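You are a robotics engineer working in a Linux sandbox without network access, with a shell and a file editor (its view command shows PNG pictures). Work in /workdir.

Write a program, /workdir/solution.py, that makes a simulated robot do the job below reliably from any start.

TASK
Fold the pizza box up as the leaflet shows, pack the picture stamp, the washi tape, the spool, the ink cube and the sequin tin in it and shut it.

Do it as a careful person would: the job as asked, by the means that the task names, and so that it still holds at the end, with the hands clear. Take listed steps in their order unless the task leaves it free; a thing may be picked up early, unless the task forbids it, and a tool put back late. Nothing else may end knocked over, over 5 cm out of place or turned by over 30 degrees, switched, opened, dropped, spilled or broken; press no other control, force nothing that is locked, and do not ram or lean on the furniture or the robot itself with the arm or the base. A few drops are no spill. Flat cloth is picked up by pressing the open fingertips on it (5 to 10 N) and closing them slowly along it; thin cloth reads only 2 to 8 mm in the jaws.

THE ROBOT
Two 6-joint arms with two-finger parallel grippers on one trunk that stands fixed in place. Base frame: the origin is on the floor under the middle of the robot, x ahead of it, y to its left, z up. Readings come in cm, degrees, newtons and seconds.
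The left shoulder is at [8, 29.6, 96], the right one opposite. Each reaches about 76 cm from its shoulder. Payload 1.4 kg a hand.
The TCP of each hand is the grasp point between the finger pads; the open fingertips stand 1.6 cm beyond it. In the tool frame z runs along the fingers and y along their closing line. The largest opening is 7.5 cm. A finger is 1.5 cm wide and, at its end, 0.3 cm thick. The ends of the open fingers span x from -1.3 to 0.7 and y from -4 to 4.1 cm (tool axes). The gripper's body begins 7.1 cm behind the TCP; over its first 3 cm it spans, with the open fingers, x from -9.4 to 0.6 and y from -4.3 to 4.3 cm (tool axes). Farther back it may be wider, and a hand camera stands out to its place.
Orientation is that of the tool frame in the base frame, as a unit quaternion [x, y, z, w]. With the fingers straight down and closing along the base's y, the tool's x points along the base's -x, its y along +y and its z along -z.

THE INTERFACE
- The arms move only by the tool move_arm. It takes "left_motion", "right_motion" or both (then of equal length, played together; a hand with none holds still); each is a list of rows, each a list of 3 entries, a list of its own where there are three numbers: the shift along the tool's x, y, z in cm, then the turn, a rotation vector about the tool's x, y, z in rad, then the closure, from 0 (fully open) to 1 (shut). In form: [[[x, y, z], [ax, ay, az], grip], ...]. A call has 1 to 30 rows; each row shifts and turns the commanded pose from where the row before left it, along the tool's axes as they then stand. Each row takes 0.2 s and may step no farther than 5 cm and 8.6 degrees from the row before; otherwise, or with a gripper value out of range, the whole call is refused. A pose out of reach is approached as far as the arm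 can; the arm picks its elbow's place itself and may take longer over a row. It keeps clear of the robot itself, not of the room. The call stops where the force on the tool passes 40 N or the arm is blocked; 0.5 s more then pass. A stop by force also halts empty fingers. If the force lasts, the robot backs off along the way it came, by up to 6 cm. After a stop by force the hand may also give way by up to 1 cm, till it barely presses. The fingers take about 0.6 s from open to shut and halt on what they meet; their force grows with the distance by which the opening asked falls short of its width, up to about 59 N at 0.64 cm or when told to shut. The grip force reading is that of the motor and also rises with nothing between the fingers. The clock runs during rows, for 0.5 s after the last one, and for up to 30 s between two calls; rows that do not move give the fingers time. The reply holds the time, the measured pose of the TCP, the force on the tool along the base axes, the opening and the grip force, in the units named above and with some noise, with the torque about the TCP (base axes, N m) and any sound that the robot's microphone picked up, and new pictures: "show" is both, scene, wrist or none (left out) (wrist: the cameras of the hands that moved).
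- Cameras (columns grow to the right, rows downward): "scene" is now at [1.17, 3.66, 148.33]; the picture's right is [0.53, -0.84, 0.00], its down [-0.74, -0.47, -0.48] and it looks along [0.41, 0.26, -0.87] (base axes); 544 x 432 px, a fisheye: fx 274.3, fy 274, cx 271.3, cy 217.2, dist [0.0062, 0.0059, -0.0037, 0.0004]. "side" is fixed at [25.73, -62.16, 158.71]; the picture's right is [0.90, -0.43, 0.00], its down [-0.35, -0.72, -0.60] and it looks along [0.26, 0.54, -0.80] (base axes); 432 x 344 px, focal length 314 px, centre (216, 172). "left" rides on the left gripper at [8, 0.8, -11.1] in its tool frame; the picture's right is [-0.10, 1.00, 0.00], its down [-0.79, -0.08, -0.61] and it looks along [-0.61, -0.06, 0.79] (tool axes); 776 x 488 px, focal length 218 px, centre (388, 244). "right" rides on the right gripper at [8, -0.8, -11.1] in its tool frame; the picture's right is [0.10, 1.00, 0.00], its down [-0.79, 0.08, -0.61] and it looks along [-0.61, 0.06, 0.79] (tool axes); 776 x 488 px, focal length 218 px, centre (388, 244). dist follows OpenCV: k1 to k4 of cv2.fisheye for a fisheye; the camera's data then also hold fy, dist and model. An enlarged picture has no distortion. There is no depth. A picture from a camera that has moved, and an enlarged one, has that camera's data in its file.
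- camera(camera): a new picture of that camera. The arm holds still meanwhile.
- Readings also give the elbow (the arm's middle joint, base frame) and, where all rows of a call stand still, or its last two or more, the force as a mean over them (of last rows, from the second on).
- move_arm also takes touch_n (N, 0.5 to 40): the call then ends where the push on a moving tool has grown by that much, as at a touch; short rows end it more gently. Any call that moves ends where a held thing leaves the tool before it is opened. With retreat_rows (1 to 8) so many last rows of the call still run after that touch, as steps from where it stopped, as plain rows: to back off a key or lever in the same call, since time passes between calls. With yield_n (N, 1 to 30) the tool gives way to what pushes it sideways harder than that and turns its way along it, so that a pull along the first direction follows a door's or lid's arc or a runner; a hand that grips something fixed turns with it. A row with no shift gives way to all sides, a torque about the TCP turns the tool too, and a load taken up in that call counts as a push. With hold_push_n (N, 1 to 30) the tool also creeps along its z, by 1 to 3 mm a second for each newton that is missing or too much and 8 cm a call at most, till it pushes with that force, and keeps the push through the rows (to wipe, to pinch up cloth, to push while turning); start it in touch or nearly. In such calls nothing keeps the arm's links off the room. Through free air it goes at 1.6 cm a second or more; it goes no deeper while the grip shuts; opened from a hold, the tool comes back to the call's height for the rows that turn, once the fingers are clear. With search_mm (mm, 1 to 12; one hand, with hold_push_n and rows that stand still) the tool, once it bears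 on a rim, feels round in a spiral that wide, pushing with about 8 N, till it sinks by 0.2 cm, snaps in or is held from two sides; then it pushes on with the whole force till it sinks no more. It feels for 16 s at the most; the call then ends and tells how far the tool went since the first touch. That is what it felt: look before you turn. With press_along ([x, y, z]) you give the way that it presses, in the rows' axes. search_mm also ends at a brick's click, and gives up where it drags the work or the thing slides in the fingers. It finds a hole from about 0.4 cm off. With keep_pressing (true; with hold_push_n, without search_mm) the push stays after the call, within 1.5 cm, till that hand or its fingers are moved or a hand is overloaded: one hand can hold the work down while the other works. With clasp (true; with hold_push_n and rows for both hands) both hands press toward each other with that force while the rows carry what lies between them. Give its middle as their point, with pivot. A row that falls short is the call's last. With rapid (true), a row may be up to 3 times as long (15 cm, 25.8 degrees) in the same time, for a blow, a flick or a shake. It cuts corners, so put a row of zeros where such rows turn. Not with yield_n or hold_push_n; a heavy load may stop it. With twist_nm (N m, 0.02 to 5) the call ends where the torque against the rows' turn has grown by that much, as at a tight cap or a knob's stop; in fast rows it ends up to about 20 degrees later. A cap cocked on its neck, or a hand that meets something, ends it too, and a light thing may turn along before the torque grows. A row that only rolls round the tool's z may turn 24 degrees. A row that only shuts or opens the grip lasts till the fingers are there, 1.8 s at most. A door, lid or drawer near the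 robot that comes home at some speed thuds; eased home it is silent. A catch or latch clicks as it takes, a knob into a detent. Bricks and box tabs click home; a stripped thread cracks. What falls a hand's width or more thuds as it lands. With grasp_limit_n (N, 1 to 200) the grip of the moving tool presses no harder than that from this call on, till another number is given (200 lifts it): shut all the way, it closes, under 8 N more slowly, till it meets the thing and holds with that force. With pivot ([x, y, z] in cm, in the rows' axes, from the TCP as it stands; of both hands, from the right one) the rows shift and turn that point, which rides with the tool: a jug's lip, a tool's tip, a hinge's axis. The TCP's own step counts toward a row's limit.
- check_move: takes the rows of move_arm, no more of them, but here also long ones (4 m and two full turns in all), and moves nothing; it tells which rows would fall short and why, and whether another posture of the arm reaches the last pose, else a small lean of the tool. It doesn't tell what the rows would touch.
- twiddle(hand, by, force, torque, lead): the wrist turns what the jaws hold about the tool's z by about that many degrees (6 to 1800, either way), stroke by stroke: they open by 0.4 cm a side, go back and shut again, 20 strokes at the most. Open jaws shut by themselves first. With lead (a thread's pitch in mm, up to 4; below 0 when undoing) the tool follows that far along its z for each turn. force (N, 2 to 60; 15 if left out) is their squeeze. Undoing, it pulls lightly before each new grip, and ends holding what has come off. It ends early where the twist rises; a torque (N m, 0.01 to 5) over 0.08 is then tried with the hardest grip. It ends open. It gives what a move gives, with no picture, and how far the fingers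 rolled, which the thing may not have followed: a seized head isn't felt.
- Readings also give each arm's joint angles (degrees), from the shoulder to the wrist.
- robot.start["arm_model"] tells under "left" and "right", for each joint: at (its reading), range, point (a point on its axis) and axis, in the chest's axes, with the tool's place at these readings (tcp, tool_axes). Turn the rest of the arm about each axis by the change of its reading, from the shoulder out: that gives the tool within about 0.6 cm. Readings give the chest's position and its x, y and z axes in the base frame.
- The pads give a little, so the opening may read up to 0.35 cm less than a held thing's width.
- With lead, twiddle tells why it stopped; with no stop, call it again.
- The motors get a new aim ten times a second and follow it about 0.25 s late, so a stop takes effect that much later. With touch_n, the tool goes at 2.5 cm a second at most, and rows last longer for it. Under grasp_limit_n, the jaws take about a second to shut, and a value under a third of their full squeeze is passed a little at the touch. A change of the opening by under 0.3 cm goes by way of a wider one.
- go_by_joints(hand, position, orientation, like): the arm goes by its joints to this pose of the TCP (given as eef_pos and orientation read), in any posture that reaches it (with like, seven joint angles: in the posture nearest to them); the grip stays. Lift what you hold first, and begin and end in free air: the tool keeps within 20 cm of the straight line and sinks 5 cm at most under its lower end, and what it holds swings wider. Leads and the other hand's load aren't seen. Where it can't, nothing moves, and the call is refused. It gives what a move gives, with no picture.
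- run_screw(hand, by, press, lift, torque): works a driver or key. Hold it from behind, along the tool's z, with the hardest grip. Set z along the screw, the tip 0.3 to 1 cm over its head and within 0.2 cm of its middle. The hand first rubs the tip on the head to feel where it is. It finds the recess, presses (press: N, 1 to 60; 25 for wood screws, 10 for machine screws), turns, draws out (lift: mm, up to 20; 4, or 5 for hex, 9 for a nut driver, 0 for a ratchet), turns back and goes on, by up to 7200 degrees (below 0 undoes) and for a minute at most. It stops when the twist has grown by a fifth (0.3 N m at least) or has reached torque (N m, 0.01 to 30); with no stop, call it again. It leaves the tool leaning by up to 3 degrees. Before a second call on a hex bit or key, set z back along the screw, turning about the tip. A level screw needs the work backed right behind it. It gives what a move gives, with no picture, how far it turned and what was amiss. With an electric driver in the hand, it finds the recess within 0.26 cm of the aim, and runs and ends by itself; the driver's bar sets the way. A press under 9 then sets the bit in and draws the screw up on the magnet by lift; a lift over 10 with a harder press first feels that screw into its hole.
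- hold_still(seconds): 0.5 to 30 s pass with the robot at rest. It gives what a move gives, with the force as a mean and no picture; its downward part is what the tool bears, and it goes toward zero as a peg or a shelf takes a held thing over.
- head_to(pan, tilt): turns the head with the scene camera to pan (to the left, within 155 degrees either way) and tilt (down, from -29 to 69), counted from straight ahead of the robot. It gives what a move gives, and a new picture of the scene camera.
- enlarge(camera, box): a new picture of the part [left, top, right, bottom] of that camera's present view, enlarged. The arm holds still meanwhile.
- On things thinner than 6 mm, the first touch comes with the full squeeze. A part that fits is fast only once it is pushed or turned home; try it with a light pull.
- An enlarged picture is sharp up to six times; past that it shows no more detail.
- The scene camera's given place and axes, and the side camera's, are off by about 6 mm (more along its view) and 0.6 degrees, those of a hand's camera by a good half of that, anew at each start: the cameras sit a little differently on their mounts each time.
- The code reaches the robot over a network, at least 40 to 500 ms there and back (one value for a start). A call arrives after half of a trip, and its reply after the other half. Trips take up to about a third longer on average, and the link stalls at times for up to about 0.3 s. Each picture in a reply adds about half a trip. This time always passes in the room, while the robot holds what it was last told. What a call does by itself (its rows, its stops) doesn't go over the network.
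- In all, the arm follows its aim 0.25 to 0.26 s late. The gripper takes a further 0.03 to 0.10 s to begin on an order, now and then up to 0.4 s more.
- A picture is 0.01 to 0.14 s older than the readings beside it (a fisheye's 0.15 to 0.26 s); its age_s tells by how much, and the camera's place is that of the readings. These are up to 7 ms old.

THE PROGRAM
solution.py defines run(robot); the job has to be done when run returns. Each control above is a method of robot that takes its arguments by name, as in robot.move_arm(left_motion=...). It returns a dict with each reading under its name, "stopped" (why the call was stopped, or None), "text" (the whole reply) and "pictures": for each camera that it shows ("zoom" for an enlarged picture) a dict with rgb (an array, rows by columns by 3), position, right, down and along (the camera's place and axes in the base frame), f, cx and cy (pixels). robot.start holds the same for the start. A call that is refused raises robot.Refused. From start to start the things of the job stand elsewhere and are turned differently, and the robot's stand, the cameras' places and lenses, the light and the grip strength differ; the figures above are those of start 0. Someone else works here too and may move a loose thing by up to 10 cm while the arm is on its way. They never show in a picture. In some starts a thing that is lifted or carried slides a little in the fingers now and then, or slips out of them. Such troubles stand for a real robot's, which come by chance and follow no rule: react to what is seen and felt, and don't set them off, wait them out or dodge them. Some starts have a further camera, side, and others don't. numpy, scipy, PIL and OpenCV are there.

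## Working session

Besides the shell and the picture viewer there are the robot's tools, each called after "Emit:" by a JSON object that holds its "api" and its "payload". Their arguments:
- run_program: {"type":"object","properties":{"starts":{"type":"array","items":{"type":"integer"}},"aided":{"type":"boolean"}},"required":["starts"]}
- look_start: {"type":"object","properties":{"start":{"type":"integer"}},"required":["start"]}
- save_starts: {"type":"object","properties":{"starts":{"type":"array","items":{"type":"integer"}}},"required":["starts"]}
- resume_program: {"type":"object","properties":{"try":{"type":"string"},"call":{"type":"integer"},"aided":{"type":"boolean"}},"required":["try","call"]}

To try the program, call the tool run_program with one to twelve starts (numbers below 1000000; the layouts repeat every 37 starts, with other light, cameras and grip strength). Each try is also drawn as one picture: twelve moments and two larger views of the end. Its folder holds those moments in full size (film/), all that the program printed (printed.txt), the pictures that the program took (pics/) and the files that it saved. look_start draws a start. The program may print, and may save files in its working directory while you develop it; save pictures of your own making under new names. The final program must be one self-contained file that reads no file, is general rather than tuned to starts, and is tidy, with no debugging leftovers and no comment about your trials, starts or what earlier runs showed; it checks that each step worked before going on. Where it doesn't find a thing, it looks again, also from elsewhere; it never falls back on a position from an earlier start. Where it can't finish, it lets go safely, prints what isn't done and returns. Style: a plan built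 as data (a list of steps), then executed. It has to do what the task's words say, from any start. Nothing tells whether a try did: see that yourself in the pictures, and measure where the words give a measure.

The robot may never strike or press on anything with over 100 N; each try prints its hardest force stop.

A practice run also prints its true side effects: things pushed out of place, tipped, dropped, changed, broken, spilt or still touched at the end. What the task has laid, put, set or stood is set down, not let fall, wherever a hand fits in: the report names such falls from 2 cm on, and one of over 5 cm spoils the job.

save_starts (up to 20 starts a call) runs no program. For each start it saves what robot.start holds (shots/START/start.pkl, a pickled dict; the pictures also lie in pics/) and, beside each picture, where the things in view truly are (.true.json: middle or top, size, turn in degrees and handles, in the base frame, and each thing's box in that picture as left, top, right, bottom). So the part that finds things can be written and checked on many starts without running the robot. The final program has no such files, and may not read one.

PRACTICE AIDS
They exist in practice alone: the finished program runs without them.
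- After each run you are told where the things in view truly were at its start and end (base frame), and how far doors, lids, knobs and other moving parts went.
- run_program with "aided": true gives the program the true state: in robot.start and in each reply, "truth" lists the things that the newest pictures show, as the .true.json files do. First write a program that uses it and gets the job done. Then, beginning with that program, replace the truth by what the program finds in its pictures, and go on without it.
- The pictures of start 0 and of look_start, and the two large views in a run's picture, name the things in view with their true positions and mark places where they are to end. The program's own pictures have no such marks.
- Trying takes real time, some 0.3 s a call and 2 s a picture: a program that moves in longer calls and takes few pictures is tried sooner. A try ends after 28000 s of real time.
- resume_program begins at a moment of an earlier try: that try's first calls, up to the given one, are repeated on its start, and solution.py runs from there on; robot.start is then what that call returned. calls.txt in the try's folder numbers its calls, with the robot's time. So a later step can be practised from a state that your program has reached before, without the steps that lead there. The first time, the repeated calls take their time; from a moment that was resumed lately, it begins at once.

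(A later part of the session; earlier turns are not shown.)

```bash
cd /workdir && cat src/a_geom.py src/b_model.py src/c_fit.py
```

```text
import re
from collections import namedtuple
from itertools import product

import cv2
import numpy as np
from scipy.spatial.transform import Rotation

# Geometry. Lengths are in cm, angles in degrees.

X, Y, Z = np.eye(3)
DOWN = np.diag([-1.0, 1.0, -1.0])
TABLE = 74.0
CARD = 0.28
BOARD = np.array([15.0, 27.0])
BOARD_TOP = TABLE + 0.8


def vec(*numbers):
    return np.array(numbers, float)


def sin(angle):
    return np.sin(np.radians(angle))


def cos(angle):
    return np.cos(np.radians(angle))


def wrap(angle):
    return (angle + 180) % 360 - 180


def heading(v):
    return float(np.degrees(np.arctan2(v[1], v[0])))


def toward(angle):
    return vec(cos(angle), sin(angle), 0)


def unit(v):
    return v / (np.linalg.norm(v, axis=-1, keepdims=True) + 1e-12)


def spin(turn):
    """Rotation matrix of a rotation vector given in degrees."""
    return cv2.Rodrigues(np.radians(np.asarray(turn, float)))[0]


def unspin(matrix):
    return np.degrees(Rotation.from_matrix(matrix).as_rotvec())


def project(pic, points):
    d = np.asarray(points, float) - pic["position"]
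    x, y, z = d @ pic["right"], d @ pic["down"], d @ pic["along"]
    if pic.get("model") == "fisheye":
        r = np.hypot(x, y) + 1e-9
        t = np.arctan2(r, z)
        s = t * (1 + sum(k * t ** (2 * i + 2) for i, k in enumerate(pic["dist"]))) / r
        return np.stack([pic["cx"] + pic["f"] * x * s, pic["cy"] + pic["fy"] * y * s], -1)
    z = np.maximum(z, 1e-3)
    return np.stack([pic["cx"] + pic["f"] * x / z, pic["cy"] + pic["f"] * y / z], -1)


def sample(image, uv):
    uv = np.clip(uv, -1e4, 1e4).astype(np.float32)
    return cv2.remap(image, uv[..., 0], uv[..., 1], cv2.INTER_LINEAR)


def shifted(pic, about, error):
    """The picture with its camera shifted by error[:3] and turned about a point by error[3:]."""
    turn = spin(error[3:])
    out = dict(pic, position=about + error[:3] + turn @ (pic["position"] - about))
    out.update({axis: turn @ pic[axis] for axis in ("right", "down", "along")})
    return out


# The box. In its own frame the origin is under the middle of the floor and y points to the lid.


def mirrored(half):
    return half + [(-x, y) for x, y in reversed(half)]


def cut_blank():
    """Each panel as name: (parent, a point of its crease, direction away from it, outline)."""
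    panels = {
        "floor": (None, (0, 0), (0, 1), mirrored([(8.15, -8.65), (8.15, 8.67)])),
        "front": ("floor", (0, -8.65), (0, -1), mirrored([(8.22, -13.78), (8.22, -8.65)])),
        "top": ("front", (0, -13.78), (0, -1), mirrored([(7.85, -14.44), (7.85, -13.78)])),
        "inner": ("top", (0, -14.44), (0, -1), mirrored([(7.55, -19.35), (7.85, -14.44)])),
        "back": ("floor", (0, 8.67), (0, 1), mirrored([(8.17, 8.67), (8.17, 13.78)])),
        "lid": ("back", (0, 13.78), (0, 1), mirrored([(7.69, 13.78), (7.69, 30.07)])),
        "flap": ("lid", (0, 30.07), (0, 1), mirrored([(7.15, 30.07), (6.0, 34.25)])),
    }
    right = {
        "side": ("floor", (8.15, 0), (1, 0), [(8.15, -8.31), (13.28, -8.31), (13.28, 8.31), (8.15, 8.31)]),
        "front ear": ("side", (10.8, -8.31), (0, -1),
                      [(8.55, -14.25), (12.12, -14.25), (13.08, -12.4), (13.08, -8.31), (8.55, -8.31)]),
        "back ear": ("side", (10.8, 8.31), (0, 1),
                     [(8.55, 8.31), (13.08, 8.31), (13.08, 12.25), (12.12, 14.15), (8.55, 14.15)]),
        "wing": ("lid", (7.69, 23.4), (1, 0),
                 [(7.69, 14.45), (8.5, 14.65), (9.5, 15.35), (10.6, 16.6), (11.97, 19.1), (11.97, 27.75),
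                  (7.69, 29.3)]),
    }
    for prefix, s in (("right ", 1), ("left ", -1)):
        for name, (parent, at, out, outline) in right.items():
            panels[prefix + name] = (prefix + parent if parent in right else parent, (s * at[0], at[1]),
                                     (s * out[0], out[1]), [(s * x, y) for x, y in outline[::s]])
    return {name: (parent, vec(*at, CARD / 2), vec(*out, 0), np.array(outline))
            for name, (parent, at, out, outline) in panels.items()}


PANELS = cut_blank()
NAMES = list(PANELS)
CREASES = NAMES[1:]


def inside(outline, xy, margin=0.0):
    along = unit(np.roll(outline, -1, 0) - outline)
    outward = np.c_[along[:, 1], -along[:, 0]]
    return (xy @ outward.T - (outline * outward).sum(1) < margin).all(-1)


def edge_marks():
    """Points along all edges: place, outward direction, panel, and the panel beyond it or -1."""
    marks = []
    for i, name in enumerate(NAMES):
        outline = PANELS[name][3]
        edges = list(zip(outline, np.roll(outline, -1, 0)))
        if name == "floor":
            for x in (-6.35, 2.7):
                slot = np.array([(x, -8.28), (x, -7.78), (x + 3.65, -7.78), (x + 3.65, -8.28)])
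                edges += list(zip(slot, np.roll(slot, -1, 0)))
        for a, b in edges:
            count = max(1, int(np.linalg.norm(b - a) / 0.6))
            out = unit(vec(b[1] - a[1], a[0] - b[0]))
            for t in (np.arange(count) + 0.5) / count:
                p = a + t * (b - a)
                beyond = [j for j, n in enumerate(NAMES) if j != i and inside(PANELS[n][3], p + 0.1 * out)]
                marks.append((vec(*p, CARD / 2), vec(*out, 0), i, beyond[0] if beyond else -1))
    return [np.array(column) for column in zip(*marks)]


MARK_AT, MARK_OUT, MARK_PANEL, MARK_BEYOND = edge_marks()


class Box(dict):
    """The box's place (x, y, yaw) and the angle of each crease."""

    def but(self, changes):
        return Box({**self, **changes})

    def frames(self):
        """For each panel, the turn and shift that take its points from the flat blank to the room."""
        frames = {"floor": (spin(Z * self["yaw"]), vec(self["x"], self["y"], TABLE))}
        for name in CREASES:
            parent, at, out, _ = PANELS[name]
            turn, shift = frames[parent]
            fold = spin(vec(out[1], -out[0], 0) * self[name])
            frames[name] = (turn @ fold, shift + turn @ (at - fold @ at))
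        return frames

    def point(self, x, y, z=0.0, panel="floor"):
        turn, shift = self.frames()[panel]
        return turn @ vec(x, y, z) + shift

    def way(self, x, y, z=0.0, panel="floor"):
        return self.frames()[panel][0] @ vec(x, y, z)

    def local(self, point):
        turn, shift = self.frames()["floor"]
        return (point - shift) @ turn

    def carry(self, flat, panels):
        turns, shifts = (np.array(column)[panels] for column in zip(*self.frames().values()))
        return np.einsum("nij,nj->ni", turns, flat) + shifts

    def crossings(self, eye, points, margin=0.0):
        """How far beyond each point the ray from the eye meets each panel; nan where it misses."""
        rays = points - eye
        found = []
        for name, (turn, shift) in self.frames().items():
            e, d = (eye - shift) @ turn, rays @ turn
            t = (CARD / 2 - e[2]) / (d[:, 2] + 1e-12)
            hit = inside(PANELS[name][3], e[:2] + t[:, None] * d[:, :2], margin) & (t > 0)
            found.append(np.where(hit, (t - 1) * np.linalg.norm(rays, axis=1), np.nan))
        return np.array(found).T


def flat_box(x, y, yaw):
    return Box(x=x, y=y, yaw=yaw, **{name: 0.0 for name in CREASES})


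# Fitting the box's edges to pictures.


def visible_edges(box, pic, image):
    """Edge marks in view: flat place, panel, outward normal in the picture, and whether card lies behind."""
    eye = pic["position"]
    middle = box.carry(MARK_AT, MARK_PANEL)
    facing = ((box.carry(MARK_AT + Z, MARK_PANEL) - middle) * unit(eye - middle)).sum(1)
    flat = MARK_AT + np.sign(facing)[:, None] * Z * CARD / 2
    points = box.carry(flat, MARK_PANEL)
    uv = project(pic, points)
    along = project(pic, box.carry(flat + 0.1 * np.cross(Z, MARK_OUT), MARK_PANEL)) - uv
    normal = unit(np.c_[along[:, 1], -along[:, 0]])
    normal *= np.sign(((project(pic, box.carry(flat + 0.1 * MARK_OUT, MARK_PANEL)) - uv) * normal).sum(1))[:, None]
    index = np.arange(len(NAMES))
    own = index == MARK_PANEL[:, None]
    hidden = ((box.crossings(eye, points, 0.1) < -0.5) & ~own).any(1)
    beside = points + 0.15 * (normal[:, :1] * pic["right"] + normal[:, 1:] * pic["down"])
    on_card = (~np.isnan(box.crossings(eye, beside)) & ~own).any(1)
    bend = np.abs([0.0] + [box[name] for name in CREASES])[np.maximum(MARK_PANEL, MARK_BEYOND)]
    height, width = pic["rgb"].shape[:2]
    keep = (~hidden & ((MARK_BEYOND < 0) | (bend > 35)) & (np.linalg.norm(along, axis=1) > 0.15)
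            & (uv > 6).all(1) & (uv < (width - 7, height - 7)).all(1) & (sample(image, uv[None])[0, :, 2] > 0.5))
    return flat[keep], MARK_PANEL[keep], normal[keep], on_card[keep]


def find_edges(image, uv, normal, on_card, reach):
    """Along each normal, the offset of the likeliest edge within reach, and how clear it is (0 to 1)."""
    span = int(reach.max()) + 3
    steps = np.arange(-span, span + 1.0)
    strip = sample(image, uv[:, None] + steps[:, None] * normal[:, None])
    brown, light = strip[..., 0], strip[..., 1]
    drop = brown[:, :-2] - brown[:, 2:]
    shade = np.abs(light[:, :-2] - light[:, 2:])
    before = np.pad(brown, ((0, 0), (2, 0)), "edge")[:, :-4]
    score = np.where(on_card[:, None], np.minimum(2.5 * shade, 0.3 + 0.3 * shade), drop) * (before > 0.3)
    score *= strip[:, 1:-1, 2] * np.clip(1 - (steps[1:-1] / (reach[:, None] + 1)) ** 2, 0, 1) ** 0.5
    best = score[:, 1:-1].argmax(1) + 1
    low, mid, high = (score[np.arange(len(uv)), best + k] for k in (-1, 0, 1))
    offset = steps[best + 1] + np.clip(0.5 * (high - low) / (2 * mid - low - high + 1e-6), -0.5, 0.5)
    return offset, np.clip((mid - 0.06) / 0.15, 0, 1)


def edge_image(pic, box):
    """Brownness and lightness, each 1 on the card, and a mask that is 0 on the robot's dark parts."""
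    rgb = cv2.GaussianBlur(pic["rgb"].astype(np.float32), (0, 0), 0.8)
    image = np.dstack([rgb[..., 0] - rgb[..., 2], rgb.mean(2)])
    seen = sample(image, project(pic, box.carry(MARK_AT - 2 * MARK_OUT, MARK_PANEL))[None])[0]
    seen = seen[seen[:, 0] > 0.25 * seen[:, 1] + 5]
    image /= np.percentile(seen, 65, axis=0) if len(seen) > 10 else (70, 150)
    dark = ((image[..., 0] < 0.22) & (image[..., 1] < 0.45)).astype(np.uint8)
    dark = cv2.dilate(cv2.erode(dark, np.ones((9, 9))), np.ones((17, 17)))
    return np.dstack([image, 1 - dark])


def fit(box, pic, about, error, doubt, loose, rounds=9):
    """Fits the camera's error (with the given doubt) and the loose values (name: doubt) of the box.

    Returns the box, the error, the share of each panel's edges that matched, and the doubt left.
    """
    image = edge_image(pic, box)
    names = list(loose)
    start = np.r_[error, [box[name] for name in names]]
    sigma = np.maximum(np.r_[doubt, list(loose.values())], 1e-4)
    values = start.copy()

    def state(v):
        return box.but(dict(zip(names, v[6:]))), shifted(pic, about, v[:6])

    match, left = {}, sigma
    for k in range(rounds):
        flat, panel, normal, on_card = visible_edges(*state(values), image)
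        if len(flat) < 12:
            break

        def pixels(v):
            guess, camera = state(v)
            return project(camera, guess.carry(flat, panel))

        uv = pixels(values)
        slope = np.array([((pixels(values + 0.01 * e) - uv) * normal).sum(1) / 0.01 for e in np.eye(len(values))]).T
        reach = np.clip(2.2 * np.linalg.norm(slope * sigma, axis=1), 0, 45) * 0.66 ** k + 2.5
        offset, clear = find_edges(image, uv, normal, on_card, reach)
        clear = clear * np.where(on_card, 0.5, 1.0)
        step = np.zeros(len(values))
        for tight in (1.0, 0.6, 0.4, 0.3, 0.2, 0.15):
            weight = clear / (1 + ((offset - slope @ step) / (0.8 + tight * reach)) ** 2) ** 2 / 4
            normal_matrix = slope.T @ (slope * weight[:, None]) + np.diag(sigma ** -2)
            step = np.linalg.solve(normal_matrix, slope.T @ (weight * offset) - (values - start) / sigma ** 2)
        values += step
        good = (np.abs(offset - slope @ step) < 2) & (clear > 0.1)
        match = {NAMES[i]: good[panel == i].mean() for i in set(panel)}
        match["all"] = good.mean()
        left = np.sqrt(np.diag(np.linalg.inv(normal_matrix)))
    return state(values)[0], values[:6], match, dict(zip(names, left[6:]))
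```

```bash
cd /workdir && cat src/d_arm.py
```

```text
# The arms. A pose is that of the point midway between the fingertips.

TIP = vec(0, 0, 1.6)
CAMERA = vec(8.5, 0, -13)
WIDEST = 7.5
JOINTS = [0, 1, 3, 4, 5, 6]
STIFFNESS = vec(250, 280, 300, 20, 17, 12)  # N m per radian


class Trouble(Exception):
    """A step could not be done."""


def hand_turn(yaw, lean=0.0, lean_to=0.0):
    """Fingers down and the hand's back facing yaw, then leant so that the tips lead toward lean_to."""
    return spin(np.cross(toward(lean_to), Z) * lean) @ spin(Z * yaw) @ DOWN


class Arm:
    """One arm: its kinematics, its last command, and how far it truly lies from its readings."""

    def __init__(self, name, start):
        model = start["arm_model"][name]
        self.name = name
        self.zero, self.range, self.axes = (np.array(model[k])[JOINTS] for k in ("at", "range", "axis"))
        self.pivots = np.array(model["point"])[JOINTS] + start["chest position"]
        self.zero_turn = Rotation.from_matrix(np.array(model["tool_axes"]).T).as_matrix()
        self.zero_tip = np.array(model["tcp"]) + start["chest position"] + self.zero_turn @ TIP
        wrist = self.pivots[5] + self.axes[5] * ((self.pivots[4] - self.pivots[5]) @ self.axes[5])
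        self.wrist = (wrist - self.zero_tip) @ self.zero_turn
        self.links = np.diff(np.vstack([self.pivots[:4], wrist]) @ (toward(self.bearing(wrist)) + 1j * Z))
        self.zero_posture = self.posture(self.zero_tip, self.zero_turn)
        self.signs = np.sign(wrap(self.posture(*self.forward(self.zero + 1)[:2]) - self.zero_posture))
        self.error = np.zeros(6)
        self.mount = np.zeros(3)
        self.read(start)
        self.command = (self.tip, self.turn, self.width)

    def read(self, reply):
        self.turn = Rotation.from_quat(reply[self.name + "_orientation"]).as_matrix()
        self.tip = reply[self.name + "_eef_pos"] + self.turn @ TIP
        self.width = reply[self.name + "_width"]
        self.squeeze = reply[self.name + "_grasp_force"]
        self.force = np.array(reply[self.name + "_contact_force"])
        self.joints = np.array(reply[self.name + "_joint angles"])[JOINTS]

    def true(self, tip, turn):
        return tip + self.error[:3], spin(self.error[3:]) @ turn

    def as_read(self, tip, turn):
        return tip - self.error[:3], spin(-self.error[3:]) @ turn

    def bearing(self, point):
        return heading(point - self.pivots[0])

    def forward(self, joints):
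        turn, shift, pivots, axes = np.eye(3), np.zeros(3), [], []
        for pivot, axis, change in zip(self.pivots, self.axes, joints - self.zero):
            pivots.append(turn @ pivot + shift)
            axes.append(turn @ axis)
            step = spin(axes[-1] * change)
            turn, shift = step @ turn, step @ (shift - pivots[-1]) + pivots[-1]
        return turn @ self.zero_tip + shift, turn @ self.zero_turn, np.array(pivots), np.array(axes)

    def posture(self, tip, turn):
        """The six angles that the links make at given poses; nan where these are out of reach."""
        wrist = tip + turn @ self.wrist - self.pivots[0]
        out = unit(wrist * (1, 1, 0))
        across, fingers = np.cross(Z, out), turn[..., 2]
        hand = np.angle((fingers * out).sum(-1) + 1j * fingers[..., 2])
        shoulder, upper, fore, last = self.links
        span = (wrist * out).sum(-1) + 1j * wrist[..., 2] - shoulder - abs(last) * np.exp(1j * hand)
        bend = (abs(span) ** 2 - abs(upper) ** 2 - abs(fore) ** 2) / (2 * abs(upper * fore))
        elbow = -np.arccos(np.where(abs(bend) < 1, bend, np.nan))
        rise = np.angle(span / (abs(upper) + abs(fore) * np.exp(1j * np.nan_to_num(elbow))))
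        axle = np.cross(fingers, across)
        roll = np.arctan2((axle * turn[..., 1]).sum(-1), (axle * turn[..., 0]).sum(-1))
        return np.degrees(np.stack([np.arctan2(out[..., 1], out[..., 0]), rise, elbow, hand - rise - elbow,
                                    np.arcsin((fingers * across).sum(-1).clip(-1, 1)), roll], -1))

    def solve(self, tip, turn):
        """Joint angles for poses, and their least distance from a limit (below 0: out of reach)."""
        middle = self.range.mean(1)
        joints = middle + wrap(self.zero + self.signs * (self.posture(tip, turn) - self.zero_posture) - middle)
        margin = (self.range[:, 1] - middle - abs(joints - middle) - (0, 0, 15, 0, 0, 0)).min(-1)
        from_trunk = np.minimum((tip + turn @ self.wrist)[..., 0] - 23, (tip + turn @ CAMERA)[..., 0] - 16)
        return joints, np.nan_to_num(np.minimum(margin, 8 * from_trunk), nan=-60.0)

    def raised(self, pose, height):
        """The pose lifted to at least this height, leant outward as far as the wrist needs for that."""
        tip = pose[0] + Z * max(0, height - pose[0][2])
        turns = [spin(np.cross(toward(self.bearing(tip)), Z) * lean) @ pose[1] for lean in range(0, 50, 7)]
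        return tip, next((turn for turn in turns if self.solve(*self.as_read(tip, turn))[1] > 1), pose[1]), pose[2]

    def pressing(self, pose, force, point=None):
        """The pose to command so that the soft arm rests at the given one, pushing at a point."""
        tip, turn, width = pose
        joints, margin = self.solve(tip, turn)
        _, _, pivots, axes = self.forward(joints if margin > -20 else self.joints)
        give = np.cross(axes, (tip if point is None else point) - pivots) @ force / 100 / STIFFNESS
        return tip + give @ np.cross(axes, tip - pivots), spin(np.degrees(give @ axes)) @ turn, width

    def view(self, pic):
        return dict(pic, position=pic["position"] + self.turn @ self.mount)


def ray(pic, u, v):
    return unit(pic["along"] + (pic["right"] * (u - pic["cx"]) + pic["down"] * (v - pic["cy"])) / pic["f"])


def find_mount(arm, pic):
    """How far the hand's camera sits from its given place, from where the open fingertips show."""
    grey = cv2.GaussianBlur(pic["rgb"].max(2), (0, 0), 1.2)
    scale = pic["f"] / 14.6
    corners = [arm.tip + arm.turn @ vec(0.55, y, -0.05) for y in (-3.92, 3.92)]
    rays = []
    for corner in corners:
        u, v = project(pic, corner)
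        left, top = max(0, int(u - 1.2 * scale)), max(0, int(v - 1.2 * scale))
        patch = grey[top:int(v + 1.6 * scale), left:int(u + 1.2 * scale)]
        dark = patch < (np.percentile(patch, 3) + np.percentile(patch, 65)) / 2
        _, labels, stats, _ = cv2.connectedComponentsWithStats(
            cv2.morphologyEx(dark.astype(np.uint8), cv2.MORPH_OPEN, np.ones((5, 5))))
        if len(stats) < 2:
            return None
        rows, columns = np.nonzero(labels == 1 + stats[1:, 4].argmax())
        rays.append(ray(pic, left + columns[rows < rows.min() + 0.08 * scale].mean(), top + rows.min() - 1))
    depths = np.linalg.lstsq(np.c_[-rays[0], rays[1]], corners[1] - corners[0], rcond=None)[0]
    eyes = [corner - depth * r for corner, depth, r in zip(corners, depths, rays)]
    mount = arm.turn.T @ (np.mean(eyes, 0) - pic["position"])
    return mount if np.linalg.norm(eyes[0] - eyes[1]) < 0.2 and np.linalg.norm(mount) < 1.5 else None


class Body:
    """The robot's moves, in true poses."""

    def __init__(self, robot):
        self.robot = robot
        self.left, self.right = self.arms = [Arm(name, robot.start) for name in ("left", "right")]
        self.reply = robot.start
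        self.carrying = False
        self.clicks = 0

    def note(self, reply):
        self.reply = reply
        self.clicks += str(reply.get("heard")).count("click")
        for arm in self.arms:
            arm.read(reply)

    def move_both(self, paths, pace=3.0, swing=8.0, **options):
        """Moves arms through their lists of (tip, turn, opening), pace cm and swing degrees to a row."""
        rows, passed = {arm: [] for arm in paths}, {arm: [] for arm in paths}
        for poses in zip(*paths.values()):
            goals = {arm: (*arm.as_read(tip, turn), width) for arm, (tip, turn, width) in zip(paths, poses)}
            legs = {arm: (goal[0] - arm.command[0], unspin(arm.command[1].T @ goal[1])) for arm, goal in goals.items()}
            count = int(max(max(np.linalg.norm(s) / pace, np.linalg.norm(t) / swing) for s, t in legs.values())) + 1
            for arm, (shift, turning) in legs.items():
                tip, turn, width = arm.command
                step = spin(turning / count)
                for opening in np.linspace(width, goals[arm][2], count + 1)[1:]:
                    rows[arm].append([(turn.T @ shift / count + TIP - step @ TIP).tolist(),
                                      np.radians(turning / count).tolist(),
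                                      float(np.clip(1 - opening / WIDEST, 0, 1))])
                    tip, turn = tip + shift / count, turn @ step
                    passed[arm].append((*arm.true(tip, turn), opening))
                arm.command = goals[arm]
        for first in range(0, max(map(len, rows.values())), 30):
            self.note(self.robot.move_arm(
                **{arm.name + "_motion": rows[arm][first:first + 30] for arm in rows}, **options))
            if self.reply["stopped"] or "out of reach" in self.reply["text"]:
                for arm in rows:
                    arm.command = (arm.tip, arm.turn, arm.command[2])
                slipped = re.search(r"row (\d+).*held thing", self.reply["stopped"] or "")
                if slipped and not self.carrying:
                    rest = {arm: poses[min(first + int(slipped[1]), len(poses) - 1):] for arm, poses in passed.items()}
                    for arm in rows:
                        arm.command = (arm.tip, arm.turn, rest[arm][0][2])
                    return self.move_both(rest, **options)
                return False
        return True

    def move(self, arm, *poses, **options):
        return self.move_both({arm: poses}, **options)

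    def wait(self, seconds):
        self.note(self.robot.hold_still(seconds=seconds))

    def hold_down(self, arm, force):
        """Has an arm press straight down from where it is, and go on so until it is moved."""
        tip, turn, width = arm.command
        self.move(arm, *[(*arm.true(tip, turn), width)] * 10, hold_push_n=force, press_along=(-turn[2]).tolist(),
                  keep_pressing=True)
        arm.command = (arm.tip, arm.turn, width)

    def bear_down(self, arm, poses, force):
        """Presses at one pose after the other, until the push is felt."""
        for pose in poses:
            if not self.move(arm, arm.pressing(pose, force), pace=0.4) or arm.force[2] > -0.9 * force[2]:
                break

    def travel(self, arm, pose, height=TABLE + 9):
        """Goes up to a safe height, over by the joints' own way, and down to the pose."""
        here = (*arm.true(*arm.command[:2]), arm.command[2])
        rise, drop = arm.raised(here, height), arm.raised(pose, height)
        (first, ok), (last, _) = (arm.solve(*arm.as_read(*end[:2])) for end in (rise, drop))
        first = first if ok > -5 else arm.joints
        way = []
        for share in np.linspace(0, 1, int(np.nan_to_num(np.abs(last - first).max()) / 24) + 2)[1:-1]:
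            way.append(arm.raised((*arm.true(*arm.forward(first + share * (last - first))[:2]), pose[2]), height))
        arrived = self.move(arm, rise, *way, drop, pose, pace=4.5)
        if np.linalg.norm(arm.tip - arm.command[0]) > 0.6 or np.linalg.norm(unspin(arm.turn.T @ arm.command[1])) > 2:
            arm.command = (arm.tip, arm.turn, arm.command[2])
            arrived = self.move(arm, pose)
        return arrived
```

```bash
cd /workdir && cat src/e_reach.py
```

```text
# What can be reached, and where the box has to stand for it.

HAND_CORNERS = np.array([(x, s * y, -h) for x, y, h in ((0, 4.2, 0), (-9.7, 5, 8.2), (0.6, 6, 7.5), (10, 3, 12),
                                                        (-4.5, 4, 22)) for s in (1, -1)], float)

HAND_BALLS = np.array([(0, 0, -2.5, 3.8), (-3, 0, -10, 6.5), (8, 0, -13.5, 3.8), (-4.6, 0, -18, 7.6), (-6, 0, -25, 7)])

# One way to do a task: its settings, its poses for a box at the origin, the ways in which the other hand may
# steady the box meanwhile (None if it need not), and the arms that may take it.
Way = namedtuple("Way", "key poses cost rests arms", defaults=[None, ("left", "right")])


def hand_gap(poses, other):
    """The least gap between a hand at any of the poses and the other hand."""
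    balls = np.array([tip + HAND_BALLS[:, :3] @ turn.T for tip, turn, _ in (other, *poses)])
    radii = HAND_BALLS[:, 3]
    return (np.linalg.norm(balls[1:, :, None] - balls[0], axis=-1) - radii[:, None] - radii).min()


def clashes(points, pose):
    """How many of the points lie in the hand."""
    tip, turn, width = pose
    x, y, z = ((points - tip) @ turn).T
    y, h = abs(y), -z
    beyond_pad = y - width / 2
    finger = (h > 0) & (h < 8.7) & (x > -0.9 - 0.87 * h) & (x < 0.9) & (beyond_pad > 0) & (beyond_pad < 0.6 + 0.27 * h)
    palm = (h > 8.0) & (h < 21) & (x > -10) & (x < 1.5) & (y < 5.2)
    camera = (h > 11.3) & (h < 17) & (x > 0) & (x < 10.7) & (y < 3.5)
    return int((finger | palm | camera).sum())


def raised_edges(box, *but):
    points = box.carry(MARK_AT, MARK_PANEL)
    return points[(points[:, 2] > TABLE + 1) & ~np.isin(MARK_PANEL, [NAMES.index(name) for name in but])]


def place_of(box):
    return vec(box["x"], box["y"], box["yaw"])


def placed(box, place):
    return box.but(dict(zip(("x", "y", "yaw"), place)))


def spread(places, points):
    """The turn of each place, and the points as they lie for a box at each place."""
    turns = Rotation.from_rotvec(np.radians(places[:, 2:]) * Z).as_matrix()
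    return turns, points @ turns.transpose(0, 2, 1) + (places * (1, 1, 0))[:, None]


class Room:
    """The free strip of the table, from its near edge to what stands behind, and the goods board in it."""

    def __init__(self, near, far, board):
        self.near, self.far, self.board = near, far, board

    def off_board(self, points):
        x, y, yaw = self.board
        return (abs(((points - (x, y, 0)) @ spin(Z * yaw))[..., :2]) - BOARD / 2).max(-1)

    def box_room(self, box, places):
        """The least clearance of the box at each place, from the table's edge too."""
        corners = np.vstack([np.c_[PANELS[name][3], np.zeros(len(PANELS[name][3]))] @ turn.T + shift
                             for name, (turn, shift) in box.frames().items()])
        _, points = spread(places, np.vstack([(0, 0, 0), (0, 6, 0), corners, box.carry(MARK_AT, MARK_PANEL)[::8]]))
        x, y = points[..., 0], points[..., 1]
        return np.min([x[:, :2].min(1) - self.near - 5, self.far - x.max(1), x.min(1) - 15, 68 - abs(y).max(1),
                       self.off_board(points).min(1)], 0)

    def reach(self, arm, poses, places):
        """For each place of the box, the margin in degrees with which the arm can take all the poses."""
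        tips, turns, _ = (np.array(column) for column in zip(*poses))
        spins, at = spread(places, tips)
        margin = arm.solve(*arm.as_read(at, spins[:, None] @ turns))[1].min(1)
        good = margin > -5
        if good.any():
            corners = (tips[:, None] + HAND_CORNERS @ turns.transpose(0, 2, 1)).reshape(-1, 3)
            height = corners[:, 2] - TABLE
            points = spread(places[good], corners)[1]
            room = np.minimum(self.far + 0.3 * height - points[..., 0], np.maximum(self.off_board(points), height - 4))
            on_table = np.where(tips[:, 2] < TABLE + 3.2, at[good, :, 0] - self.near + 2, np.inf)
            margin[good] = np.min([margin[good], 8 * room.min(1), 8 * on_table.min(1)], 0)
        return margin

    def options(self, arms, ways, places):
        """Yields each arm, way and rest of the other hand, with its margin at each place, less a share of its cost."""
        known = {}
        for (arm, other), way in product((arms, arms[::-1]), ways):
            if arm.name not in way.arms:
                continue
            margin = self.reach(arm, way.poses, places) - way.cost / 3
            if way.rests is None:
                yield margin, arm, way, None
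            for rest in way.rests if way.rests and margin.max() > 0 else ():
                if (other, rest.key) not in known:
                    known[other, rest.key] = self.reach(other, rest.poses, places) - rest.cost / 3
                between = heading(way.poses[0][0] - rest.poses[0][0]) + places[:, 2]
                uncrossed = 68 - abs(wrap(between - heading(arm.pivots[0] - other.pivots[0])))
                yield np.minimum(np.minimum(margin, known[other, rest.key]), uncrossed), arm, way, rest

    def best_reach(self, arms, ways, places):
        best = np.full(len(places), -60.0)
        for margin, *_ in self.options(arms, ways, places):
            best = np.maximum(best, margin)
        return best

    def choose(self, arms, ways, place, resting=None):
        """The arm, way and rest that suit best where the box stands; None if none will do."""
        def effort(arm, way):
            if resting and resting[:2] == (arm, way.key):
                return -3
            spins, tips = spread(place[None], way.poses[0][0][None])
            journey = abs(arm.solve(tips[0, 0], spins[0] @ way.poses[0][1])[0] - arm.joints).sum()
            return 0.7 * way.cost + np.nan_to_num(journey) ** 0.5 / 2

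        scored = [(min(margin[0], 9) - effort(arm, way) - (effort(arms[arm is arms[0]], rest) if rest else 0),
                   arm, way, rest) for margin, arm, way, rest in self.options(arms, ways, place[None]) if margin[0] > 0]
        return max(scored, key=lambda option: option[0])[1:] if scored else None

    def better_place(self, arms, box, wanted, needed, later):
        """A place that suits one of the wanted lists of ways, and many others; with the arm and hold to get there."""
        here, origin = place_of(box), placed(box, (0, 0, 0))
        moves = np.array(list(product(range(-22, 23, 2), range(-36, 37, 3), range(-110, 111, 10))), float)
        moves = moves[self.box_room(origin, here + moves) > 1.5]
        if needed:
            moves = moves[self.best_reach(arms, needed, here + moves) > 4]
        margins = np.array([self.best_reach(arms, ways, here + moves) for ways in wanted])
        moves, margins = moves[margins.max(0) > 3], margins[:, margins.max(0) > 3]
        if not len(moves):
            return None
        worth = margins.max(0).clip(0, 12) + margins.clip(0, 9).sum(0)
        worth -= 0.15 * np.hypot(*moves[:, :2].T) + 0.08 * abs(moves[:, 2])
        served = margins.min(0) > 3
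        for ways in later:
            worth += served * 0.6 * self.best_reach(arms, ways, here + moves).clip(0, 9)
        shares = np.linspace(0, 1, 5)
        least = min(0.5, self.box_room(origin, here[None])[0] - 0.5)
        free = np.all([self.box_room(origin, here + share * moves) > least for share in np.linspace(0, 1, 9)], 0)
        order = np.argsort(-worth[free])[:400]
        order = np.union1d(order, np.flatnonzero(moves[free, 2] == 0))
        moves, worth = moves[free][order], worth[free][order]
        options = []
        for way, arm in product(holds(origin) if len(moves) else [], arms):
            if self.reach(arm, way.poses, here[None])[0] > 2:
                margin = np.min([self.reach(arm, way.poses, here + share * moves) for share in shares], 0)
                able = (margin > 2) & ((way.key[0] != "press") | (moves[:, 2] == 0))
                total = np.where(able, worth + 0.3 * margin.clip(0, 10) - 0.3 * way.cost, -np.inf)
                if able.any():
                    options.append((total.max(), arm, way, here + moves[total.argmax()]))
        return max(options, key=lambda option: option[0])[1:] if options else None


class Pinch:
    """Poses of a hand whose jaws close across a crease that lies on the table.

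    Places are given outward from the crease and up from the card; a roll lifts the outer finger.
    """

    def __init__(self, box, name, station, flip, pitch, roll):
        _, at, out, _ = PANELS[name]
        self.roll = roll
        self.out = box.way(*out)
        self.along = np.cross(Z, self.out)
        self.crease = box.point(at[0], at[1], CARD + 0.6 * abs(sin(pitch))) + self.along * station
        self.upright = hand_turn(heading(self.out) + 90 * flip) @ spin(-Y * pitch)

    def inner(self, x, z, roll=0.0, width=WIDEST):
        """The pose with the inner fingertip at this place."""
        turn = spin(-self.along * roll)
        tip = self.crease + self.out * x + Z * (z + 0.3 * max(0, sin(roll))) + turn @ self.out * width / 2
        return tip, turn @ self.upright, width

    def outer(self, x, z, roll=0.0, width=WIDEST):
        return self.inner(x - width * cos(roll), z - width * sin(roll), roll, width)

    def middle(self, x, z, roll=0.0, width=WIDEST):
        return self.inner(x - width / 2 * cos(roll), z - width / 2 * sin(roll), roll, width)

    def place(self, point):
        return (point - self.crease) @ self.out, point[2] - TABLE - CARD


def pinch_ways(box, name, stations, poses, but, pitches=(0, 15, 28), rolls=(0,)):
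    """The ways to work across a crease; poses(pinch) are those that count, and the panels in but may be touched."""
    edges, ways = raised_edges(box, *but), []
    for key in product(stations, (1, -1), pitches, rolls):
        taken = poses(Pinch(box, name, *key))
        cost = 0.5 * abs(key[0]) + 0.1 * (key[2] + abs(key[3]))
        ways.append(Way(key, taken, cost + max(clashes(edges, pose) for pose in taken)))
    return ways


def presses(box, spots, width=5.0, leans=(0, 22, 36)):
    """The ways to press a flat panel to the table with the open fingertips. Poses: over it, on it."""
    edges, ways = raised_edges(box), []
    for (x, y), yaw, lean in product(spots, range(0, 360, 45), leans):
        poses = [(box.point(x, y, z + 0.6 * sin(lean)), hand_turn(yaw, lean, yaw), width) for z in (7, CARD)]
        if not clashes(edges, poses[1]):
            ways.append(Way(("press", x, y, yaw, lean), poses, 0.1 * lean + 0.2 * abs(x)))
    return ways


def clamps(box, pitches):
    """The ways to hold the box by an upright wall. Poses: over it, on it."""
    ways = []
    for name in ("right side", "left side", "front"):
        angle, middle = box[name], 0.33 * (name == "front")
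        if 70 < angle < 100 and (name != "front" or box["top"] > 85):
            def poses(pinch):
                return [pinch.middle(r * cos(angle) - middle, r * sin(angle), angle - 90, 3.4) for r in (7.5, 3.2)]
            ways += [way._replace(key=(name, *way.key))
                     for way in pinch_ways(box, name, (-3, 0, 3), poses, (name, "top", "inner"), pitches)]
    return ways


def steadied(ways, rests, until=None):
    """The ways, each with those rests of the other hand that keep clear of its poses, up to the given one."""
    return [way._replace(rests=[rest for rest in rests if hand_gap(way.poses[:until], rest.poses[1]) > 0.5])
            for way in ways]


def holds(box):
    """The ways to move the box: to press on a flat panel and slide it, or to carry it by a wall."""
    slides = presses(box, ((0, 0), (0, 22), (5, 0), (-5, 0)), 2.0, (0, 25)) if box["top"] < 45 else []
    return [way._replace(cost=way.cost + 6) for way in slides] + clamps(box, (0, 25))
```

```bash
cd /workdir && cat src/f_fold.py
```

```text
# The tasks of folding.

PAUSE = 5  # rows in a second


def springs_back(angle):
    """Where a crease comes to rest after it was held at this angle."""
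    return max(0.0, 0.6 * (angle - 10))


class Task:
    """Tells the ways to do it, makes one attempt, and tells whether it is done."""

    attempts = 4

    def next_ways(self, box):
        """Ways of which one should be within reach too before this task is begun."""
        return None


class Fold(Task):
    """Bends a panel up until it rests at least at the given angle.

    The inner finger holds the card down beside the crease while the outer one lifts the panel's edge,
    a little more in each attempt, and at last lays it over so that it springs back upright.
    """

    attempts = 12
    PRESS = 23

    def __init__(self, name, depth, least, over, stations=(-4, -2, 0, 2, 4)):
        self.name, self.depth, self.least, self.over, self.stations = name, depth, least, over, stations
        self.held = 9

    def angle(self, box):
        return box[self.name]

    def done(self, job):
        return self.angle(job.box) >= self.least

    def edge(self, box):
        """How far out and up the panel's edge lies."""
        return self.depth * cos(self.angle(box)), self.depth * sin(self.angle(box))

    def hover(self, box, pinch):
        x, z = self.edge(box)
        return pinch.outer(x + 0.7, max(z + 2, 4))

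    def ways(self, box):
        def poses(pinch):
            first = [pinch.outer(self.depth + 0.6, 0, -8)] if self.angle(box) < 5 else []
            middle = [pinch.inner(-2, 0), pinch.inner(-2, 0, 30, 6)] if self.angle(box) < 48 else []
            last = [] if self.over is None else [pinch.inner(-4.5, 0), pinch.inner(-5, 0, 24, 3)]
            return [self.hover(box, pinch), *first, *middle, *last]
        return pinch_ways(box, self.name, self.stations, poses, (self.name,))

    def attempt(self, job, arm, key):
        self.body, self.arm, self.pinch = job.body, arm, Pinch(job.box, self.name, *key)
        angle = self.angle(job.box)
        self.body.move(arm, self.hover(job.box, self.pinch))
        inset, roll, reached = self.bite() if angle < 5 else self.lift(*self.edge(job.box))
        self.body.move(arm, self.press(inset, roll, (arm.width + WIDEST) / 2, 15, WIDEST),
                       self.press(inset, 0.75 * roll, WIDEST, 12), self.press(inset, 0.5 * roll, WIDEST, 6),
                       self.pinch.inner(-inset, 1))
        job.expect({self.name: max(angle, springs_back(reached))})

    def press(self, inset, roll, width, force=PRESS, squeeze_to=None):
        """The pose that presses the inner finger on the card, inset from the crease."""
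        tip, turn, _ = self.pinch.inner(-inset, 0, roll, width)
        return self.arm.pressing((tip, turn, width if squeeze_to is None else squeeze_to), -Z * force,
                                 self.pinch.crease - self.pinch.out * inset)

    def bite(self):
        """Butts the outer finger against the edge of the flat panel, squeezes and rolls."""
        arm, pinch, move, depth = self.arm, self.pinch, self.body.move, self.depth

        def finger():
            return pinch.place(arm.true(arm.tip, arm.turn)[0])[0] + WIDEST / 2 * cos(8)

        aim, low = depth - 1.1, -CARD - 0.05
        move(arm, pinch.outer(depth + 0.6, 1, -8))
        move(arm, pinch.outer(depth + 0.6, low, -8), pinch.outer(aim, low, -8), pace=0.7)
        for _ in range(2):
            if finger() > depth - 0.15:
                aim -= finger() - depth + 0.5
                move(arm, pinch.outer(aim, low - 0.05, -8))
        inset, tight = WIDEST - 0.1 - finger(), depth - 0.5
        move(arm, self.press(inset, -3, WIDEST, 27), swing=2)
        move(arm, *[self.press(inset, -3, WIDEST, 27, tight)] * 4, grasp_limit_n=18)
        inset -= (WIDEST - arm.width) / 2
        move(arm, *[self.press(inset, roll, arm.width, 27, tight) for roll in (-1, 1, 3)],
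             *[self.press(inset, 25, arm.width - 0.5, 27, tight)] * 2 * PAUSE, swing=3)
        return inset, 25, 33

    def lift(self, x, z):
        """Takes the raised edge at (x, z) on the outer finger and rolls it up, or over once it will slide."""
        arm, pinch, move = self.arm, self.pinch, self.body.move
        inset = min(self.depth + 0.5, WIDEST - 0.55 - x)

        def steep(roll):
            return np.degrees(np.arcsin(min(1, (z + inset * sin(roll)) / self.depth)))

        def rolled(roll):
            width = self.depth * cos(steep(roll)) + inset * cos(roll)
            return self.press(inset, roll, width, squeeze_to=min(6.05, width - 0.55))

        down = [pinch.inner(-inset, 1), pinch.inner(-inset, 0.3), self.press(inset, 0, WIDEST, 12),
                self.press(inset, 0, WIDEST)]
        if steep(0) > 48:
            move(arm, *down, self.press(inset, 12, WIDEST), swing=3, grasp_limit_n=14)
            return self.lay_over(inset, 20)
        move(arm, *down, *[self.press(inset, 0, 7, squeeze_to=6.4)] * 3, grasp_limit_n=11)
        if arm.squeeze > 4:
            inset += arm.width - 7
        roll = next((roll for roll in (22, 26) if steep(roll) > 56), 30)
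        slides = steep(roll) > 53
        move(arm, *map(rolled, (3, 10, 20)), *[rolled(roll)] * (1 if slides else 3 * PAUSE), swing=4)
        if slides:
            return self.lay_over(inset, min(20, roll + steep(roll) - 66))
        return inset, roll, roll + steep(roll)

    def lay_over(self, inset, roll):
        """Closes the jaws so that the outer finger lays the panel over, and holds it there while the crease sets."""
        arm, move = self.arm, self.body.move
        opening = min(arm.command[2], 6.9)
        move(arm, self.press(inset, roll, arm.width, squeeze_to=opening), swing=5)
        reached = min(self.over, 111 + np.degrees(np.arcsin(min(1, inset * cos(24) / self.depth))))
        radius, lead = min(2.6, 0.55 * inset), 0.8
        width = max(1.3, inset + radius * cos(reached) - 0.3)
        last = min(24, np.degrees(np.arctan2(radius * sin(reached), width)))
        count = int(max(0, opening - width) / 0.5) + 2
        closing = zip(np.linspace(roll, 24, count)[1:], np.linspace(opening, min(width, opening), count)[1:])
        move(arm, *[self.press(inset + lead, r, w + 0.4, squeeze_to=w) for r, w in closing],
             *[self.press(inset + lead, last, width + 0.4, squeeze_to=min(width, opening))] * self.held * PAUSE,
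             swing=3, grasp_limit_n=14)
        if reached == self.over:
            self.held = min(20, 2 * self.held + 2)
        return inset, last, reached


ON_LID = [(x, y) for x in (-4, 0, 4) for y in (18, 27)]
ON_FRONT = [(x, -15.8) for x in (-4, 0, 4)]


class PressSide(Task):
    """Presses a raised side far over by its edge, so that it springs back to upright and no farther."""

    attempts = 4

    def __init__(self, name):
        self.name, self.force = name, 19

    def done(self, job):
        return job.box[self.name] >= 86

    @staticmethod
    def on_arc(pinch, angle, radius=4.2):
        return pinch.outer(radius * cos(angle) + CARD / 2, radius * sin(angle), pinch.roll, 3.5)

    def ways(self, box):
        def poses(pinch):
            return [pinch.outer(3, 8, pinch.roll), *(self.on_arc(pinch, angle) for angle in (55, 150))]
        ways = pinch_ways(box, self.name, (-3, 0, 3), poses, (self.name,), rolls=(0, 18))
        return steadied(ways, presses(box, ON_LID + ON_FRONT))

    def attempt(self, job, arm, key):
        body, pinch, start = job.body, Pinch(job.box, self.name, *key), job.box[self.name] - 18
        beside = self.on_arc(pinch, start)
        body.move(arm, (beside[0] + 3 * Z, *beside[1:]), beside, grasp_limit_n=200)
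        body.move(arm, *(self.on_arc(pinch, angle) for angle in np.linspace(start, 125, 7)), pace=0.8)
        body.bear_down(arm, [self.on_arc(pinch, angle) for angle in range(142, 166, 3)], -self.force * (Z + 0.35 * pinch.out))
        body.wait(10)
        body.move(arm, *(self.on_arc(pinch, angle) for angle in np.linspace(150, 72, 7)), pace=0.8)
        job.expect({self.name: 88})
        self.force += 3


class TurnEar(Task):
    """Holds an ear from above and twists it in past the square, while the other hand steadies the box.

    An ear that is in already is held near its end, so that the finger leaves room to twist it farther.
    """

    attempts = 5

    def __init__(self, name, least):
        self.name, self.least = name, least
        self.side, self.at, self.out, _ = PANELS[name]

    def done(self, job):
        return job.box[self.name] > self.least

    def sweep(self, box):
        return (box[self.name], 163) if box[self.name] > 66 else (max(-4, box[self.name]), 138)

    def grip(self, box, flip, angle, rise=0.0, width=0.0):
        turned = box.but({self.name: angle, self.side: 88})
        radius, z = (4.7, 3.0) if box[self.name] > 66 else (4.3 if flip else 2.6, 2.4)
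        x, y = np.sign(self.at[0]) * (8.15 + z + rise), self.at[1] + self.out[1] * radius
        yaw = heading(turned.way(*self.out, self.name)) + 180 * flip
        return turned.point(x, y, CARD / 2, self.name), hand_turn(yaw), width

    def ways(self, box):
        angles = np.linspace(*self.sweep(box), 5)
        ways = [Way(flip, [self.grip(box, flip, angles[0], 5, 4), *(self.grip(box, flip, a) for a in angles)], 2 * flip)
                for flip in (0, 1)]
        return steadied(ways, presses(box, ON_LID + ON_FRONT * int(box["front"] < 5)))

    def attempt(self, job, arm, flip):
        box, move = job.box, job.body.move
        start, over = self.sweep(box)
        rest = springs_back(over)
        move(arm, *(self.grip(box, flip, start, *how) for how in ((5, 4), (0, 4), (0, 0))), grasp_limit_n=200)
        angles = [*np.arange(start, over, 8), *[over] * 4 * PAUSE, *np.linspace(over, rest, 9)]
        move(arm, *(self.grip(box, flip, angle) for angle in angles), swing=8.4)
        move(arm, *(self.grip(box, flip, rest, *how) for how in ((0, 0), (0, 2.5), (5, 2.5))))
        job.expect({self.name: rest})


FRONT_PARTS = ("front", "top", "inner")


class RaiseFront(Task):
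    """Slips a finger under the edge of the inner wall and swings the whole front up against the ears."""

    name = "front wall"
    attempts = 5

    def done(self, job):
        return job.box["front"] > 42

    @staticmethod
    def on_arc(pinch, angle, radius):
        return pinch.outer(radius * cos(angle), radius * sin(angle) - CARD, min(-10, 0.4 * angle - 35))

    def ways(self, box):
        def poses(pinch):
            x, z = pinch.place(box.point(0, -19.35, 0, "inner"))
            return [pinch.outer(x + 1, z + 4, -35), *(self.on_arc(pinch, a, r) for a, r in ((0, 11.7), (50, 9.4), (95, 9.4)))]
        return steadied(pinch_ways(box, "front", (-3, 0, 3), poses, FRONT_PARTS), presses(box, ON_LID))

    def attempt(self, job, arm, key):
        box, move, pinch = job.box, job.body.move, Pinch(job.box, "front", *key)
        x, z = pinch.place(box.point(0, -19.35, 0, "inner"))
        low = max(-CARD + 0.1, z - 1.6)
        move(arm, pinch.outer(x + 1, z + 2, -35), pinch.outer(x + 1, low, -35), pinch.outer(x - 1.3, low, -35), pace=0.7)
        first, radius = heading((x - 1.3, low + CARD)), np.hypot(x, z) - 1.4
        angles = [*np.linspace(first, 97, 24)[1:], *[97] * 6 * PAUSE, *np.linspace(97, 50, 8)]
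        move(arm, *(self.on_arc(pinch, angle, radius) for angle in angles))
        move(arm, self.on_arc(pinch, 42, 11), self.on_arc(pinch, 52, 14))
        job.expect({"front": 54})


class RollIn(Task):
    """Rolls the inner wall down over the ears, and in a second attempt presses its tabs into their slots.

    For that the fingers pinch the double wall near one end, and the hand tips back till its body bears on the ridge.
    """

    name = "inner wall"
    attempts = 7

    def done(self, job):
        return job.body.clicks > 0

    @staticmethod
    def rolled(box):
        return box["top"] + box["inner"] > 160

    @staticmethod
    def astride(box, flip, pitch, z, width):
        return Pinch(box, "front", -5.5 * flip, flip, pitch, 0).middle(-0.35, z, 0, width)

    def next_ways(self, box):
        return [Way(flip, [self.astride(box, flip, *how) for how in ((-5, 10, WIDEST), (-12, 0.6, 1), (-30, 0.6, 1))], 0)
                for flip in (1, -1)]

    def ways(self, box):
        def poses(pinch):
            x, z = pinch.place(box.point(0, -19.35, 0, "inner"))
            return [pinch.middle(0, 13.5), pinch.inner(x + 1.6, z + 2, -20, 5), pinch.inner(-4.5, 6, -20, 5),
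                    pinch.inner(-1, 2, 0, 1)]
        if self.rolled(box):
            return self.next_ways(box)
        ears = ("left front ear", "right front ear")
        return steadied(pinch_ways(box, "front", (-1, 0, 1), poses, FRONT_PARTS + ears), presses(box, ON_LID))

    def attempt(self, job, arm, key):
        (self.seat if self.rolled(job.box) else self.roll)(job, arm, key)

    def roll(self, job, arm, key):
        box, move, pinch = job.box, job.body.move, Pinch(job.box, "front", *key)

        def on_wall(front, fold, radius, gap=0.0):
            top = min(93, 0.72 * fold)
            bent = box.but({"front": front, "top": top, "inner": fold - top})
            return pinch.place(bent.point(0, -14.44 - radius, -gap, "inner"))

        def pushing(front, fold, radius=2.5, gap=0.0):
            x, z = on_wall(front, fold, radius, gap)
            return pinch.inner(x + 0.3, z, -20, 5.2)

        def clasping(fold):
            x, z = on_wall(88, fold, 2.8)
            roll = np.interp(fold, (125, 155), (-20, 0))
            return pinch.inner(x, z, roll, (np.interp(fold, (130, 155), (1.3, 0.5)) - x) / cos(roll))

        front, fold = box["front"], box["top"] + box["inner"]
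        stages = [(np.interp(f, (50, 90), (94, 82)), f) for f in np.linspace(min(fold + 10, 122), 132, 10)]
        move(arm, pushing(front, fold, 2.5 + 4.5 * (fold < 60), 1 + 2 * (fold >= 60)), pushing(front, fold, gap=1),
             pace=1.5, grasp_limit_n=200)
        move(arm, *(pushing(*stage) for stage in np.linspace((front, fold), stages[0], 6)), pace=0.8)
        move(arm, *(pushing(*stage) for stage in stages), *map(clasping, (140, 150)), pinch.middle(-1.3, 0.3, 0, 3.4),
             pace=0.4)
        for width in (2.9, 2.4, 2.0, 1.6, 1.2):
            move(arm, *[pinch.middle(CARD / 2 - width / 2, 0.2, 0, width)] * 3)
        job.body.wait(8)
        move(arm, *[pinch.middle(-0.4, 0.2, 0, width) for width in (1.6, 1.6, 2.2, 2.2)], pinch.middle(-0.4, 7, 0, 2.2),
             pace=1.5)
        job.expect({**LOCKED, "top": 70, "inner": 107})

    def seat(self, job, arm, flip):
        body, box = job.body, job.box
        body.move(arm, self.astride(box, flip, -12, 7, 3), self.astride(box, flip, -12, 0.4, 3),
                  *[self.astride(box, flip, -12, 0.4, 1.3)] * 4, pace=1, grasp_limit_n=200)
        body.move(arm, *[self.astride(box, flip, -12, 0.5, 0)] * PAUSE, self.astride(box, flip, -18, 0.6, 0), swing=3,
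                  grasp_limit_n=12)
        for pitch in range(-21, -38, -2):
            if not body.move(arm, *[self.astride(box, flip, pitch, 0.6, 0)] * 3) or arm.force[2] > 26:
                break
        body.move(arm, self.astride(box, flip, -12, 0.6, 0), *[self.astride(box, flip, -12, 0.6, 2.4)] * 4,
                  self.astride(box, flip, -12, 7, 2.4), pace=1, swing=4)
        job.expect(LOCKED if body.clicks else {})


LOCKED = {name: 90.0 for name in ("front", "top", "inner", "left side", "right side", "left front ear",
                                  "right front ear")}
```

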